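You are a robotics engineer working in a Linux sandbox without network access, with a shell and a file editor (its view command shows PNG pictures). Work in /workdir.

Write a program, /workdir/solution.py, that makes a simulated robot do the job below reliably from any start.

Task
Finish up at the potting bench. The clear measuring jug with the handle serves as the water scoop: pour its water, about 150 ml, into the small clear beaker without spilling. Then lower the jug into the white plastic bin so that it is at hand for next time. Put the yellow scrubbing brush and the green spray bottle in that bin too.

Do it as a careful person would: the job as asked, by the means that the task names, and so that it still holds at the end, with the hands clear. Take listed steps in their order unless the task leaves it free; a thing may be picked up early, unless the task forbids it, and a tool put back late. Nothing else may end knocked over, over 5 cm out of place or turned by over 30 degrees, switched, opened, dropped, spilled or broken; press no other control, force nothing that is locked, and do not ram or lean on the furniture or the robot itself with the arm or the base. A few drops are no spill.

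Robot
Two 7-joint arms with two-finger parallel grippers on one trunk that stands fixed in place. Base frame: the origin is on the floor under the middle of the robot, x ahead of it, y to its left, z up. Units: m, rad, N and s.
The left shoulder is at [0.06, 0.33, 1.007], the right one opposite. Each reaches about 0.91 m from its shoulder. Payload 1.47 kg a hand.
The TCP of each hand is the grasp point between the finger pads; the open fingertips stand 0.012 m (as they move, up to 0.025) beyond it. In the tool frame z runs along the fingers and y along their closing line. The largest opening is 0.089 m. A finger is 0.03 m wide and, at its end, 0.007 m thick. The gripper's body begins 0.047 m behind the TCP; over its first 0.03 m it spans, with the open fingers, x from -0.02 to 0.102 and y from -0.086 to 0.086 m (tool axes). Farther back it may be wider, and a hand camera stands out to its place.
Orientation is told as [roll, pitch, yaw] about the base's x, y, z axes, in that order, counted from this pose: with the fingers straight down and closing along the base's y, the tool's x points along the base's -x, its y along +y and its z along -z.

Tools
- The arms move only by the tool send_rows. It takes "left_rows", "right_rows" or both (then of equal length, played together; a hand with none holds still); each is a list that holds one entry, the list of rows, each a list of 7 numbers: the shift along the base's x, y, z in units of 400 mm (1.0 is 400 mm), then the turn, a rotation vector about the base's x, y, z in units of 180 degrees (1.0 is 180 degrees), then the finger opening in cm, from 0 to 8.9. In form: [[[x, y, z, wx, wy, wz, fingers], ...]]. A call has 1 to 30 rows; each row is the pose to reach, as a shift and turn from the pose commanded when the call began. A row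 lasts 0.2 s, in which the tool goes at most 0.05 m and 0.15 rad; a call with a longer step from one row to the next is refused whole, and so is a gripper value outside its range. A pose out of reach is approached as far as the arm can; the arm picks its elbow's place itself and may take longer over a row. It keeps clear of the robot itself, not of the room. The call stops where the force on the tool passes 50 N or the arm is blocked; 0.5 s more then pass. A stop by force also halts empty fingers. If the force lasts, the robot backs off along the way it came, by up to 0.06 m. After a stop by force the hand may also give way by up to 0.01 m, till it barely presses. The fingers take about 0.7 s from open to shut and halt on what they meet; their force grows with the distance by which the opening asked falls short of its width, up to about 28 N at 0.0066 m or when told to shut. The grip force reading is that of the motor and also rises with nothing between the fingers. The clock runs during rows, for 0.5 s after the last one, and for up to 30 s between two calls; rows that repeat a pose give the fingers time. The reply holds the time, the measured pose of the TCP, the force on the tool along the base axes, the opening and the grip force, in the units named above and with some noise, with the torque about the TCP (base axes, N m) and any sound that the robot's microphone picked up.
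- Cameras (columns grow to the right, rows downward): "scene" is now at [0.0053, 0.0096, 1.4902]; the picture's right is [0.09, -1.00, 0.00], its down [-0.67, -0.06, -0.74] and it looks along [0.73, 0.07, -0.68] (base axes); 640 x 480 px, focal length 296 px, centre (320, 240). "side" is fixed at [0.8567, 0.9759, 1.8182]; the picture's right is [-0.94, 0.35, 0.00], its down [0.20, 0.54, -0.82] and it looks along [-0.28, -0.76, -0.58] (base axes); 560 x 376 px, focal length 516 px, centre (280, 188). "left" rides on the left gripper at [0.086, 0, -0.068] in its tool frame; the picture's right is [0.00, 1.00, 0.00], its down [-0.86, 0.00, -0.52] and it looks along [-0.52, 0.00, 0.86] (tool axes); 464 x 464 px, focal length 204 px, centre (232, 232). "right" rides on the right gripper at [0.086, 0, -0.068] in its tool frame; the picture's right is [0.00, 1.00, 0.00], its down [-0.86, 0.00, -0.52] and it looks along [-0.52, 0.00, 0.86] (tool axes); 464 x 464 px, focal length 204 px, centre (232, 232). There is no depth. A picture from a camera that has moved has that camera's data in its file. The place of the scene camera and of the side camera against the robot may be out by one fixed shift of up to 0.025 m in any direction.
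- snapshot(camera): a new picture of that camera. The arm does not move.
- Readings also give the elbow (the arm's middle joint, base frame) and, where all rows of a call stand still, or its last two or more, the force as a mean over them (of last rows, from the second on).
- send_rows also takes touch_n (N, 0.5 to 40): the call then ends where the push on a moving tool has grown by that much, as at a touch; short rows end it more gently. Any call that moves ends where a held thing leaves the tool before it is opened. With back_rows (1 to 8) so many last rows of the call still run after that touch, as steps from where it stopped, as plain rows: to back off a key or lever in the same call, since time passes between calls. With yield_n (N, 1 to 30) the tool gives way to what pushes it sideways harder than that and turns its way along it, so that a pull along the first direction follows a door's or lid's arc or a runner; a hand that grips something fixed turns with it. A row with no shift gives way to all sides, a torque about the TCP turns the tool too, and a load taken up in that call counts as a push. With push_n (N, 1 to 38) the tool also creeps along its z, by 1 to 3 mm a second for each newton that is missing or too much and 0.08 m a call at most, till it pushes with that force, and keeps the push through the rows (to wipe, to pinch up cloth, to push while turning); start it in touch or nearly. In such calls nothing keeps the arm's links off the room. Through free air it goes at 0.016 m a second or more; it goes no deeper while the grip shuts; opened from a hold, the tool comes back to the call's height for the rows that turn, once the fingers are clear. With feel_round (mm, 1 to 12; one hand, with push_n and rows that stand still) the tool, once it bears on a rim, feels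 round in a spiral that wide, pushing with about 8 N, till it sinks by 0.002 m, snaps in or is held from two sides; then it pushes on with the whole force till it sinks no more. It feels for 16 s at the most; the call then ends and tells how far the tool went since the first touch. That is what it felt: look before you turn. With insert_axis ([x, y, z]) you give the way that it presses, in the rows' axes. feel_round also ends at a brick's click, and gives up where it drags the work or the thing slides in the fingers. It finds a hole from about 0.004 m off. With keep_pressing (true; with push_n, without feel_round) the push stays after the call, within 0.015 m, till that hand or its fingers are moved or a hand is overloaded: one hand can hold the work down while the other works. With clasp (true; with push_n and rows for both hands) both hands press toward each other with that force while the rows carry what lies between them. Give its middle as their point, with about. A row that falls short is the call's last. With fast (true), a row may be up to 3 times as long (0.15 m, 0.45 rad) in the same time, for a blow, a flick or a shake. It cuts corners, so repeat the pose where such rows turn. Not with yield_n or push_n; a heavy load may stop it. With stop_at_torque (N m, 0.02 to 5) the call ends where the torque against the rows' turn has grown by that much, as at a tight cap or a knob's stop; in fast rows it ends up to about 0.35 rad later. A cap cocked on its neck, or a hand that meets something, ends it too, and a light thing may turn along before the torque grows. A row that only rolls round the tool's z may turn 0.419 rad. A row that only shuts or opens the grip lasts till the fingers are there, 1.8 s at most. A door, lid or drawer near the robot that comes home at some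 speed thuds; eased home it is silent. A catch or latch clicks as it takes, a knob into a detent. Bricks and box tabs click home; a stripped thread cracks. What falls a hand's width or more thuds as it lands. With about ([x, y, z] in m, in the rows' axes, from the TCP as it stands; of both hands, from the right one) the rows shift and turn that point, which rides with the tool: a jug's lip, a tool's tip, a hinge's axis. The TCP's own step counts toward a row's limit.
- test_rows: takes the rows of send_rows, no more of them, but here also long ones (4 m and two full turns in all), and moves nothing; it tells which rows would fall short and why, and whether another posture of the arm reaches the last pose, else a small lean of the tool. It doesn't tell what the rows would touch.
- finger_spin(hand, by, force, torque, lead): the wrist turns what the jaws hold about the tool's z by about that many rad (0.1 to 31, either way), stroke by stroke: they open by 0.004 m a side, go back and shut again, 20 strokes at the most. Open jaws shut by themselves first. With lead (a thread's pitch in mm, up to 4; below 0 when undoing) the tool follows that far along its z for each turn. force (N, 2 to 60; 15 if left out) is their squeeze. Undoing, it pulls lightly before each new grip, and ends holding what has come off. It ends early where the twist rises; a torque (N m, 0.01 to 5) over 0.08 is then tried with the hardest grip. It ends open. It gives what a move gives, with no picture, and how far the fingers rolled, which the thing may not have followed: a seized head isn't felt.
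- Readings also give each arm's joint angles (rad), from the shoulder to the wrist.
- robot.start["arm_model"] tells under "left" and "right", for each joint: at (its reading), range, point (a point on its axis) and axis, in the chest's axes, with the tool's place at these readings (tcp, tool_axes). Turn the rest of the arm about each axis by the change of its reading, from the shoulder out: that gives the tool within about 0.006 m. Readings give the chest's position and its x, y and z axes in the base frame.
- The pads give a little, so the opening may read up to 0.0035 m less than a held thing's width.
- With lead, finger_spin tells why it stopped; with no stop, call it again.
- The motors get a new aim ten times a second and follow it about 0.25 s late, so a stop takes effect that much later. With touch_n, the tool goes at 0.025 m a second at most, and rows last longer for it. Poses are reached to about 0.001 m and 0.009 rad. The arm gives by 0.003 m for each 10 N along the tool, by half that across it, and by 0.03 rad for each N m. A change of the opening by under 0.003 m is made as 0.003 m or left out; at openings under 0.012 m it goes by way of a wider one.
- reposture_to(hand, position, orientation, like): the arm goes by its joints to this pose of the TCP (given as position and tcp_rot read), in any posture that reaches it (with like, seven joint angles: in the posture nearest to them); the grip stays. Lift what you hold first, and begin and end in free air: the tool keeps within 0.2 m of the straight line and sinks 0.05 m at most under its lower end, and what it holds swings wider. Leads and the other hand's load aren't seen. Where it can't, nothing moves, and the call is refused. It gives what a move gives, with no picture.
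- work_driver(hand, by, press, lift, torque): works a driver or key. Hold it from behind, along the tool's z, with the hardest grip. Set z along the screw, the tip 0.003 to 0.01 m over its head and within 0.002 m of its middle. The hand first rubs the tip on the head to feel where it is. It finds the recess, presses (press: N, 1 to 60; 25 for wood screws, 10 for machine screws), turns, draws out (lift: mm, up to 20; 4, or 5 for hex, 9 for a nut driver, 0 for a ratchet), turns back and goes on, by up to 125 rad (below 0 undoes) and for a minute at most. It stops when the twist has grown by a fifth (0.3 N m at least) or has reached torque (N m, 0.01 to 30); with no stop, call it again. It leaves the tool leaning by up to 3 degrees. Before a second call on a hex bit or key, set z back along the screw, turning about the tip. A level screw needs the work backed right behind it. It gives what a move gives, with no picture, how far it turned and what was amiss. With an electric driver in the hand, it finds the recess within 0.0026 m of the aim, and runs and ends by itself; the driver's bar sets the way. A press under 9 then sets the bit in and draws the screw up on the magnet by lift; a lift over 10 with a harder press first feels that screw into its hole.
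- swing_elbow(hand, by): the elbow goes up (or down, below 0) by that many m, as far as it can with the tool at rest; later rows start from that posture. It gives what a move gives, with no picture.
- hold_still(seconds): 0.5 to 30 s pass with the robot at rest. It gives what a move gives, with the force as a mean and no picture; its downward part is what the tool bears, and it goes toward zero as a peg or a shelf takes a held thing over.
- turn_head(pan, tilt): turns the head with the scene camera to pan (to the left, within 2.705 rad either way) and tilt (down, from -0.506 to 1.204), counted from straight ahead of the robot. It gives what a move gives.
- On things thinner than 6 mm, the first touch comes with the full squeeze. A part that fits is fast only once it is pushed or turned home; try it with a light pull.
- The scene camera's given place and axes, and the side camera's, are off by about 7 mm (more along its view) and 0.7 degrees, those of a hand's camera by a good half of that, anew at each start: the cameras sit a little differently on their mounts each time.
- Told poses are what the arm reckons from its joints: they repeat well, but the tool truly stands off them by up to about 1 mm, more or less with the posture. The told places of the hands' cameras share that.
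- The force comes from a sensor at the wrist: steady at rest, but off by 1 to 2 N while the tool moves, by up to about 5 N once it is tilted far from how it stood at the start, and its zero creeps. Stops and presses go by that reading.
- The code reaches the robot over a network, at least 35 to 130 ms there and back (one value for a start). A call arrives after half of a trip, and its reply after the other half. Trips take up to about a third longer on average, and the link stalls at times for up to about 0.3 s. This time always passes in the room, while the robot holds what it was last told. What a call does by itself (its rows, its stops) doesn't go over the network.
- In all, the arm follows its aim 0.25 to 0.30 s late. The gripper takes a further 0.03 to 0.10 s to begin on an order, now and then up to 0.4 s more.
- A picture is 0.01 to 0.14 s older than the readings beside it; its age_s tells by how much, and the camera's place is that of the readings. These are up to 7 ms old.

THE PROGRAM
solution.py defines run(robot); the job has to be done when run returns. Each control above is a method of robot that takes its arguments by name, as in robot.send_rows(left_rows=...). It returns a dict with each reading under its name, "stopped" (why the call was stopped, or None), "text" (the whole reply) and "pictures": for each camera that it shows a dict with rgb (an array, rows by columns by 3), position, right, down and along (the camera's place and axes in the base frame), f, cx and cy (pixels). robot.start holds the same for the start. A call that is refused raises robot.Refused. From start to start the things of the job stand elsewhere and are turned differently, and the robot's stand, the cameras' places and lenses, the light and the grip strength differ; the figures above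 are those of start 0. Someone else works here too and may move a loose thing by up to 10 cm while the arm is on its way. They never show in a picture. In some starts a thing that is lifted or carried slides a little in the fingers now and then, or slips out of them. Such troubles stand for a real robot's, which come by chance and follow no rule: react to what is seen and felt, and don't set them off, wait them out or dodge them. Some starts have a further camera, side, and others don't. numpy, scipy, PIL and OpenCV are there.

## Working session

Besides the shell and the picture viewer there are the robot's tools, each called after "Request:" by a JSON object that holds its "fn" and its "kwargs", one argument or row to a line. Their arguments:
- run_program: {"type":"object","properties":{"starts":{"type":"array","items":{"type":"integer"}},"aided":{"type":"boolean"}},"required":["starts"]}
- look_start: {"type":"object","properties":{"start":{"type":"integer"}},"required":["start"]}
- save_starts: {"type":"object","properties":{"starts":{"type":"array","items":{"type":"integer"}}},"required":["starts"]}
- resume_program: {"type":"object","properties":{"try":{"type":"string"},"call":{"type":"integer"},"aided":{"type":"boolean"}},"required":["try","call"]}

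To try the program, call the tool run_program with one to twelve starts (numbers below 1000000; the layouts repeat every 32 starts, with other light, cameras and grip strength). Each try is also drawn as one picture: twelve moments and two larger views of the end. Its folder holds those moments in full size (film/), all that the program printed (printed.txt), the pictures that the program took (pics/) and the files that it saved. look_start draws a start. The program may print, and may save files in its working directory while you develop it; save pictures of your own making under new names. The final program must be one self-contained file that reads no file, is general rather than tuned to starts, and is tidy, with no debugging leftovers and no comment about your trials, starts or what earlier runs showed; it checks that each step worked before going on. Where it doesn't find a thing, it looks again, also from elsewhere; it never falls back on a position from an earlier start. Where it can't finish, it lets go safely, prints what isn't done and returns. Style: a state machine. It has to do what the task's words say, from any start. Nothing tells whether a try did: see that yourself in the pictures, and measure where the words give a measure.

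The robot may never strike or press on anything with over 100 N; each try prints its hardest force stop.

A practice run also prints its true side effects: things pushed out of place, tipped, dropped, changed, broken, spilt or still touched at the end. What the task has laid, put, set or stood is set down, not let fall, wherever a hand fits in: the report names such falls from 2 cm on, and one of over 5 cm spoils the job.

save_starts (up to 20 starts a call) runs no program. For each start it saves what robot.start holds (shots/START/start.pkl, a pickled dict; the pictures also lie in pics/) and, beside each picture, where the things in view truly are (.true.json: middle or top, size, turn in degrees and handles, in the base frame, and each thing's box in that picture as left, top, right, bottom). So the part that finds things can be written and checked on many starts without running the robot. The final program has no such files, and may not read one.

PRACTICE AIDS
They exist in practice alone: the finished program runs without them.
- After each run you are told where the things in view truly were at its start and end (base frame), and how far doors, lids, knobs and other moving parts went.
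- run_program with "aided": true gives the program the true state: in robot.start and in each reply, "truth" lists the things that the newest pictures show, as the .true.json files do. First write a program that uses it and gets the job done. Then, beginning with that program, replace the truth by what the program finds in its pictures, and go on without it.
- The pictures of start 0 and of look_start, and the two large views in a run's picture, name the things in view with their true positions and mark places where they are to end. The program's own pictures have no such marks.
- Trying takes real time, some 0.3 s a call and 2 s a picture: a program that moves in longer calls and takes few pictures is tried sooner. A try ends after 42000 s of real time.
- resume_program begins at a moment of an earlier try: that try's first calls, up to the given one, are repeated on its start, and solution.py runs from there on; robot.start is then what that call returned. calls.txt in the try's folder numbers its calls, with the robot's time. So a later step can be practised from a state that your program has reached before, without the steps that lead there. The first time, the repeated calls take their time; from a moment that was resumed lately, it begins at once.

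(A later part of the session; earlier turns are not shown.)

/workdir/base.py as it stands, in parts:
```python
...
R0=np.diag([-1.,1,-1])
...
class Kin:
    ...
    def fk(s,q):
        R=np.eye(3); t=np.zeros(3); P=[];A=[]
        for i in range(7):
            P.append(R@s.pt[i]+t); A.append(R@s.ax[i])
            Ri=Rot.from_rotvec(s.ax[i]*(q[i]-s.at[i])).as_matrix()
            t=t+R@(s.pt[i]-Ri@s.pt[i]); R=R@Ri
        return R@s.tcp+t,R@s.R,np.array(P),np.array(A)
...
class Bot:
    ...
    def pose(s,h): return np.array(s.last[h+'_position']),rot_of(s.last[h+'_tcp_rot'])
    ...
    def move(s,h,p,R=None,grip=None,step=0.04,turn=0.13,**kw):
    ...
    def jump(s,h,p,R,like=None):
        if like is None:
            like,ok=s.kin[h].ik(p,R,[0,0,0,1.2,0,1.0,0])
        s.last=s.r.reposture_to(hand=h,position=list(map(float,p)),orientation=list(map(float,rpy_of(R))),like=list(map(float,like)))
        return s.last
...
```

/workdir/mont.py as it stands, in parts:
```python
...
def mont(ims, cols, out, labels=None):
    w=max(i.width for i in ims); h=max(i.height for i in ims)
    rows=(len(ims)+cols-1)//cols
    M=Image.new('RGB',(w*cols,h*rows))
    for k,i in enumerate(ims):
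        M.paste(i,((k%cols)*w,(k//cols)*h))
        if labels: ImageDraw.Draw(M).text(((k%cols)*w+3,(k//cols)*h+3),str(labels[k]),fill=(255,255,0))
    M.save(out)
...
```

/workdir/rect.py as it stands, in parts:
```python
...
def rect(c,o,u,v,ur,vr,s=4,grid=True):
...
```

```bash
cd /workdir; cat > an1.py <<'E'
from base import *
np.set_printoptions(precision=2,suppress=True,linewidth=200)
log,st=pickle.load(open('runs/007_start15/views.pkl','rb'))
K=Kin(st,'left')
def track(q,qt,W):
    p0,Ra,_,_=K.fk(q); p1,R1,_,_=K.fk(qt); w=Rot.from_matrix(R1@Ra.T).as_rotvec()
    for f in np.linspace(0,1,11)[1:]:
        p=p0+f*(p1-p0); R=Rot.from_rotvec(f*w).as_matrix()@Ra
        for _ in range(3):
            pp,RR,P,A=K.fk(q); e=np.r_[p-pp,Rot.from_matrix(R@RR.T).as_rotvec()]
            J=np.r_[np.cross(A,pp-P).T,A.T]
            q=q+W*(J.T@np.linalg.solve(J*W@J.T+1e-6*np.eye(6),e))
    return q
for seg in log[:20]:
    print(seg[0],'q3',seg[:,2],'minnorm dq3',np.array([track(seg[i],seg[i+1],np.ones(7))[2]-seg[i][2] for i in range(len(seg)-1)]))
E
python3 an1.py
```

```text
[ 0.45 -0.08 -0.22  1.29 -0.02  1.93  0.22] q3 [-0.22 -0.16 -0.12 -0.   -0.01] minnorm dq3 [ 0.05  0.03 -0.02 -0.  ]
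[ 0.56  0.59 -0.01  0.38 -0.38  2.22  0.41] q3 [-0.01  0.13  0.01 -0.12 -0.27 -0.42] minnorm dq3 [ 2.85 -0.12 -0.13 -0.15 -0.15]
[ 0.54 -1.25 -0.42  2.42  0.02  0.98 -0.41] q3 [-0.42 -0.21 -0.01  0.15  0.29  0.39] minnorm dq3 [0.2  0.2  0.16 0.14 0.1 ]
[0.29 0.11 0.39 1.23 0.12 1.52 1.44] q3 [0.39 0.41 0.38] minnorm dq3 [ 0.01 -0.02]
[ 0.52  0.56  0.38  0.38 -0.17  2.21  1.36] q3 [0.38 0.36 0.36] minnorm dq3 [-0.01  0.  ]
[ 0.03 -0.08  0.16  1.29  0.01  1.93  0.19] q3 [0.16 0.12 0.08 0.04 0.01 0.01] minnorm dq3 [-0.03 -0.04 -0.04 -0.03 -0.03]
[-0.2  -0.41  0.01  1.84  0.84  1.94  1.09] q3 [0.01 0.15 0.3  0.47 0.66 0.89] minnorm dq3 [0.14 0.15 0.17 0.19 0.22]
[-0.28 -0.2   0.89  1.5  -0.26  1.24  1.42] q3 [0.89 0.71 0.58 0.46 0.37 0.28] minnorm dq3 [-0.18 -0.13 -0.11 -0.09 -0.09]
[-0.32 -0.41  0.28  1.57 -0.12  1.84  0.82] q3 [ 0.28  0.56  0.92 -0.67 -0.68] minnorm dq3 [ 0.28  0.37 -0.69 -0.01]
[ 1.13  0.67 -0.68  0.38 -0.51  2.55  0.46] q3 [-0.68 -0.86] minnorm dq3 [0.05]
[-0.37 -0.09  0.51  1.29  0.05  1.93  0.16] q3 [0.51 0.67 0.58 0.58] minnorm dq3 [ 0.16 -0.05 -0.01]
[ 0.36  0.57  0.58  0.38 -0.64  2.33  0.57] q3 [0.58 0.7  0.69 0.67 0.66 0.65] minnorm dq3 [ 1.2  -0.01 -0.02 -0.01 -0.01]
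[ 0.06 -0.41  0.65  1.8  -0.9   2.    0.83] q3 [0.65 0.58 0.48 0.37 0.26 0.14] minnorm dq3 [-0.08 -0.09 -0.11 -0.12 -0.12]
[-0.11 -0.31  0.14  1.61 -0.04  1.82  0.99] q3 [0.14 0.2  0.26 0.31 0.38 0.43] minnorm dq3 [0.06 0.06 0.05 0.07 0.06]
[ 0.22 -0.18  0.43  1.47 -0.16  1.79  0.3 ] q3 [0.43 0.35 0.26 0.17 0.11 0.04] minnorm dq3 [-0.08 -0.09 -0.08 -0.07 -0.06]
[ 0.29 -0.08 -0.08  1.29 -0.01  1.93  0.21] q3 [-0.08 -0.09 -0.12 -0.16 -0.21 -0.29] minnorm dq3 [-0.01 -0.03 -0.05 -0.05 -0.08]
[ 0.37 -0.24 -0.29  1.66  0.33  1.12 -0.91] q3 [-0.29 -0.19 -0.13 -0.12 -0.11] minnorm dq3 [0.1  0.05 0.   0.01]
[ 0.38  0.55 -0.11  0.53  0.29  1.88  0.79] q3 [-0.11 -0.13 -0.1  -0.05 -0.01  0.04] minnorm dq3 [-0.02  0.03  0.04  0.04  0.05]
[ 0.7  -0.14  0.04  1.79 -0.48  0.73  0.85] q3 [ 0.04 -0.12 -0.25 -0.4  -0.53 -0.69] minnorm dq3 [-0.13 -0.13 -0.14 -0.14 -0.16]
[ 0.82 -0.55 -0.69  1.72 -0.12  1.31 -0.29] q3 [-0.69 -0.5  -0.35 -0.2  -0.07  0.06] minnorm dq3 [0.19 0.16 0.14 0.12 0.12]
```

```bash
cd /workdir; cat > t1.py <<'E'
def Rz(a): return Rot.from_rotvec([0,0,a]).as_matrix()
def Ry(a): return Rot.from_rotvec([0,a,0]).as_matrix()
def Rx(a): return Rot.from_rotvec([a,0,0]).as_matrix()
def run(robot):
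    b=Bot(robot); pics=[]
    def truth():
        s=robot.snapshot(camera='scene'); return [t for t in s['truth'] if 'jug' in t['name']][0],s['pictures']['scene']
    d=np.radians
    def rim(th,lean,side,z): return Rz(d(th))@[0.0565,0,z],Rz(d(th))@Ry(d(5))@Rz(d(90*side))@Ry(d(lean))@R0
    G=[('H45',[0.087,0,0.113],Ry(d(45))@R0),
       ('H45b',[0.094,0,0.095],Ry(d(45))@R0),
       ('H60',[0.092,0,0.09],Ry(d(60))@R0),
       ('H75',[0.092,0,0.1],Ry(d(75))@R0),
       ('R-90 0',*rim(-90,0,1,0.125)),
       ('R-90 30',*rim(-90,30,1,0.128)),
       ('R-90 45',*rim(-90,45,1,0.133)),
       ('R-45 30',*rim(-45,30,1,0.128)),
       ('R90 30',*rim(90,30,-1,0.128))]
    for k,(tag,pg,Rg) in enumerate(G):
        j,_=truth(); yaw=np.radians(j['yaw']); RJ=Rz(yaw); pg=np.array(pg)
        if j['tilt']>3: print('tipped'); break
        o=np.array(j['centre'])+RJ@[-0.015,0,0]; o[2]=0.9
        P=o+RJ@pg; R=RJ@Rg
        if k==0: b.jump('left',P+[0,0,0.15],R)
        b.move('left',P-0.03*R[:,2]+[0,0,0.06],R,grip=4); b.move('left',P-0.03*R[:,2],R); b.move('left',P,R,step=0.015)
        r=b.move('left',P,R,grip=0); print(tag,'shut',r['left_width'],r['left_grasp_force'],r['left_contact_force'],np.round(b.pose('left')[0]-P,4))
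        def look(tg):
            r=robot.hold_still(seconds=1.0); b.last=r
            t,im=truth()
            p,R=b.pose('left'); RJ_=R@Rg.T; c=p+RJ_@(np.array([0.015,0,0.0725])-pg)
            print('   ',tg,np.round(t['centre']-c,3),t['yaw']-j['yaw'],t['tilt'])
            return t,im
        b.move('left',P+[0,0,0.02],R,step=0.01); t,im=look('lift')
        pics.append((tag,im,robot.snapshot(camera='left')['pictures']['left']))
        b.move('left',P+[0,0,0.001],R,step=0.01)
        out=[]
        for a in (2,4,6,9,12):
            Ra=R@Ry(d(a))
            low=min((Ra@Rg.T@(np.array([.046*np.cos(t),.046*np.sin(t),0])-pg))[2] for t in np.arange(0,6.3,.2))
            b.move('left',P+[0,0,0.001],Ra,turn=0.02); r=robot.hold_still(seconds=0.6); b.last=r
            out.append((round(float(np.array(r['left_moment'])@R[:,1]),2),r['left_contact_force'][2]))
        print('    twist',out)
        b.move('left',P+[0,0,0.001],R,turn=0.04)
        b.move('left',P+[0,0,0.001],R,grip=4)
        b.move('left',P-0.03*R[:,2],R);b.move('left',P-0.03*R[:,2]+[0,0,0.06],R)
    pickle.dump(pics,open('views.pkl','wb'))
E
cat base.py t1.py > solution.py
```

```text
(no output)
```

Request:
{"fn": "run_program", "kwargs": {
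  "starts": [24],
  "aided": true
}}

```text
start 24: the program ran to its end; ended at 241 s after 217 calls; force stops 0; side effects: none; picture: runs/008_start24/film.png
truly, at the start (base frame, m): measuring jug middle [0.425, 0.242, 0.972], turned -122.0 degrees; lab beaker middle [0.332, -0.119, 0.947], turned 109.0 degrees; linen basket middle [0.678, -0.14, 0.95], turned 6.0 degrees; bench brush middle [0.398, -0.313, 0.942], turned 81.0 degrees; plant mister middle [0.7, 0.227, 1.012], turned -152.0 degrees
truly, at the end (base frame, m): measuring jug middle [0.433, 0.298, 0.972], turned -99.0 degrees; lab beaker middle [0.332, -0.119, 0.947], turned 109.0 degrees; linen basket middle [0.678, -0.14, 0.95], turned 6.0 degrees; bench brush middle [0.398, -0.313, 0.942], turned 81.0 degrees; plant mister middle [0.7, 0.227, 1.012], turned -152.0 degrees; plant mister trigger middle [0.727, 0.241, 1.08], turned to -0.0 degrees (shut 0.0, open 20.0); moss tray middle [0.568, 0.6, 0.918], turned -90.0 degrees
truly, parts that move: plant mister trigger turns from 0 (shut) to 20 (open) degrees: -0 at the start, -0 to -0 on the way, -0 at the end
H45 shut 0.0216 28.1 [-0.7, -0.8, -0.2] [-0.0008 -0.      0.0003]
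    lift [-0.     0.001 -0.   ] 0.0 0
    twist [(-0.29, -2.9), (-0.3, -2.9), (-0.31, -2.9), (-0.3, -3.0), (-0.28, -3.2)]
H45b shut 0.0216 27.4 [-0.8, -0.5, 0.2] [-0.     -0.0007  0.0001]
    lift [-0.001 -0.001 -0.011] 0.0 8
    twist [(-0.11, -1.1), (-0.23, -2.3), (-0.35, -2.9), (-0.31, -3.0), (-0.33, -3.0)]
H60 shut 0.0216 27.4 [-1.1, 0.8, 0.5] [ 0.0001 -0.      0.0004]
    lift [-0. -0. -0.] 0.0 0
    twist [(-0.32, -2.8), (-0.31, -2.9), (-0.27, -3.2), (-0.32, -2.9), (-0.29, -3.1)]
H75 shut 0.0216 27.2 [-0.5, -0.9, 0.1] [-0.0001 -0.0003 -0.0003]
    lift [0.001 0.001 0.001] 0.0 0
    twist [(-0.28, -3.1), (-0.33, -2.8), (-0.34, -2.8), (-0.33, -3.0), (-0.26, -3.3)]
R-90 0 shut 0.0059 28.4 [0.5, -0.4, 0.0] [-0.0001 -0.0002 -0.0003]
    lift [0.    0.001 0.001] 0.0 1
    twist [(0.01, -2.7), (-0.06, 0.0), (-0.29, 2.6), (-0.39, 2.2), (-0.47, 3.7)]
R-90 30 shut 0.0076 27.7 [-0.5, -1.0, 0.2] [ 0.0001  0.0002 -0.0006]
    lift [0.004 0.003 0.003] 4.0 2
    twist [(-0.05, -2.8), (-0.14, -1.4), (-0.2, 2.0), (-0.58, 5.2), (-0.74, 7.6)]
R-90 45 shut 0.0087 28.3 [0.1, -0.1, 0.8] [0.     0.0006 0.0002]
    lift [0.003 0.003 0.001] 5.0 2
    twist [(-0.08, -2.5), (-0.26, 1.0), (-0.46, 3.6), (-0.78, 9.0), (-1.02, 13.2)]
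R-45 30 shut 0.0076 27.5 [-0.5, 0.0, 0.6] [-0.0007 -0.0001  0.0008]
    lift [-0.001  0.003  0.002] 4.0 2
    twist [(-0.04, -2.7), (-0.18, -1.4), (-0.38, 1.1), (-0.47, 4.5), (-0.75, 9.7)]
R90 30 shut 0.0076 27.8 [-0.3, 0.0, 0.2] [0.0001 0.0004 0.001 ]
    lift [-0.001  0.004  0.002] -4.0 2
    twist [(-0.02, -2.8), (-0.06, -2.6), (-0.19, 0.8), (-0.49, 5.0), (-0.83, 10.1)]
```

```bash
cd /workdir; python3 -c "
import pickle; from mont import *
v=pickle.load(open('runs/008_start24/views.pkl','rb'))
sel=[v[i] for i in (2,4,5,6)]
mont([Image.fromarray(p[2]['rgb']) for p in sel]+[Image.fromarray(p[1]['rgb']).crop((40,100,340,400)).resize((464,464)) for p in sel],4,'v/a.png',[p[0] for p in sel]*2)
"
```

```text
(no output)
```

View /workdir/v/a.png

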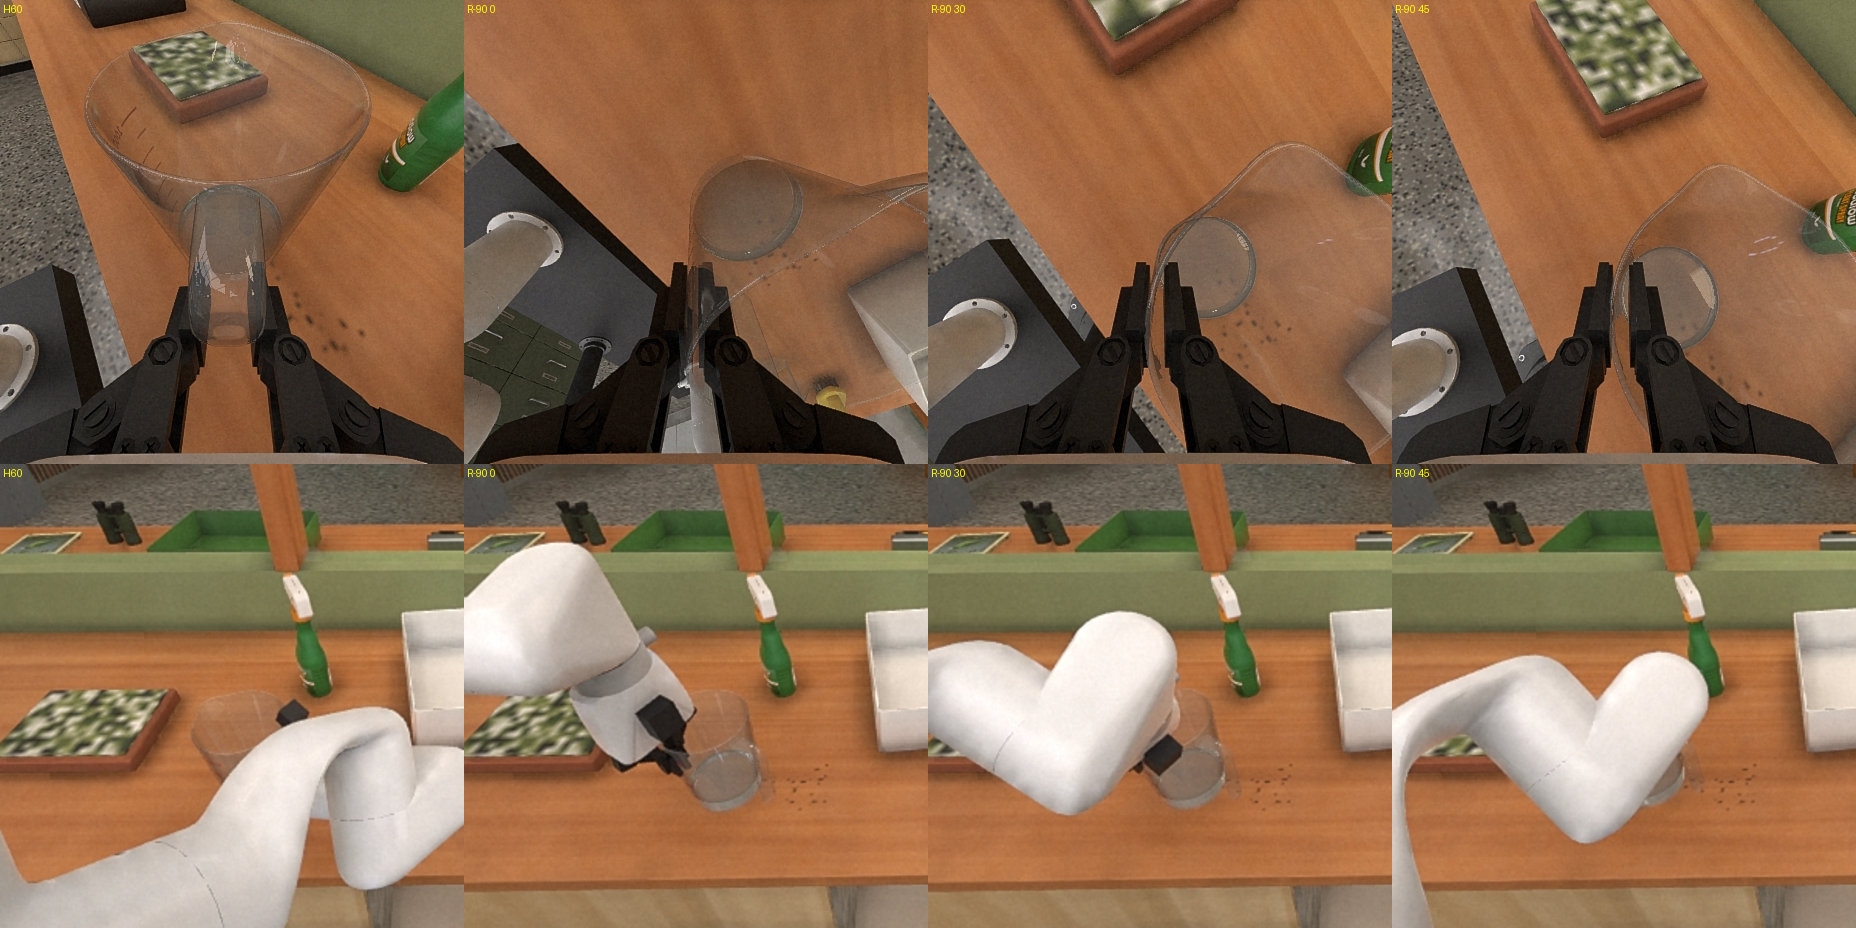

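```bash
cd /workdir; cat > an2.py <<'E'
import pickle; from mont import *; from rect import *
ims=[];ss=[0,3,5,7,9,13,19,20,22,24,28,30]
for s in ss:
    d=pickle.load(open(f'shots/{s}/start.pkl','rb'))
    im=rect(d['pictures']['scene'],[0,0,0.9],[0,-1,0],[1,0,0],(-1000,900),(200,1150),0.32,False)
    dr=ImageDraw.Draw(im)
    for x in range(300,1150,100): dr.line([0,(1150-x)*.32,12,(1150-x)*.32],fill=(0,255,255)); dr.text((14,(1150-x)*.32-5),str(x),fill=(0,255,255))
    for y in range(-800,1000,200): dr.text(((1000-y)*.32-8,292),str(y),fill=(0,255,255))
    ims.append(im)
mont(ims,3,'v/a.png',ss)
E
python3 an2.py
```

```text
(no output)
```

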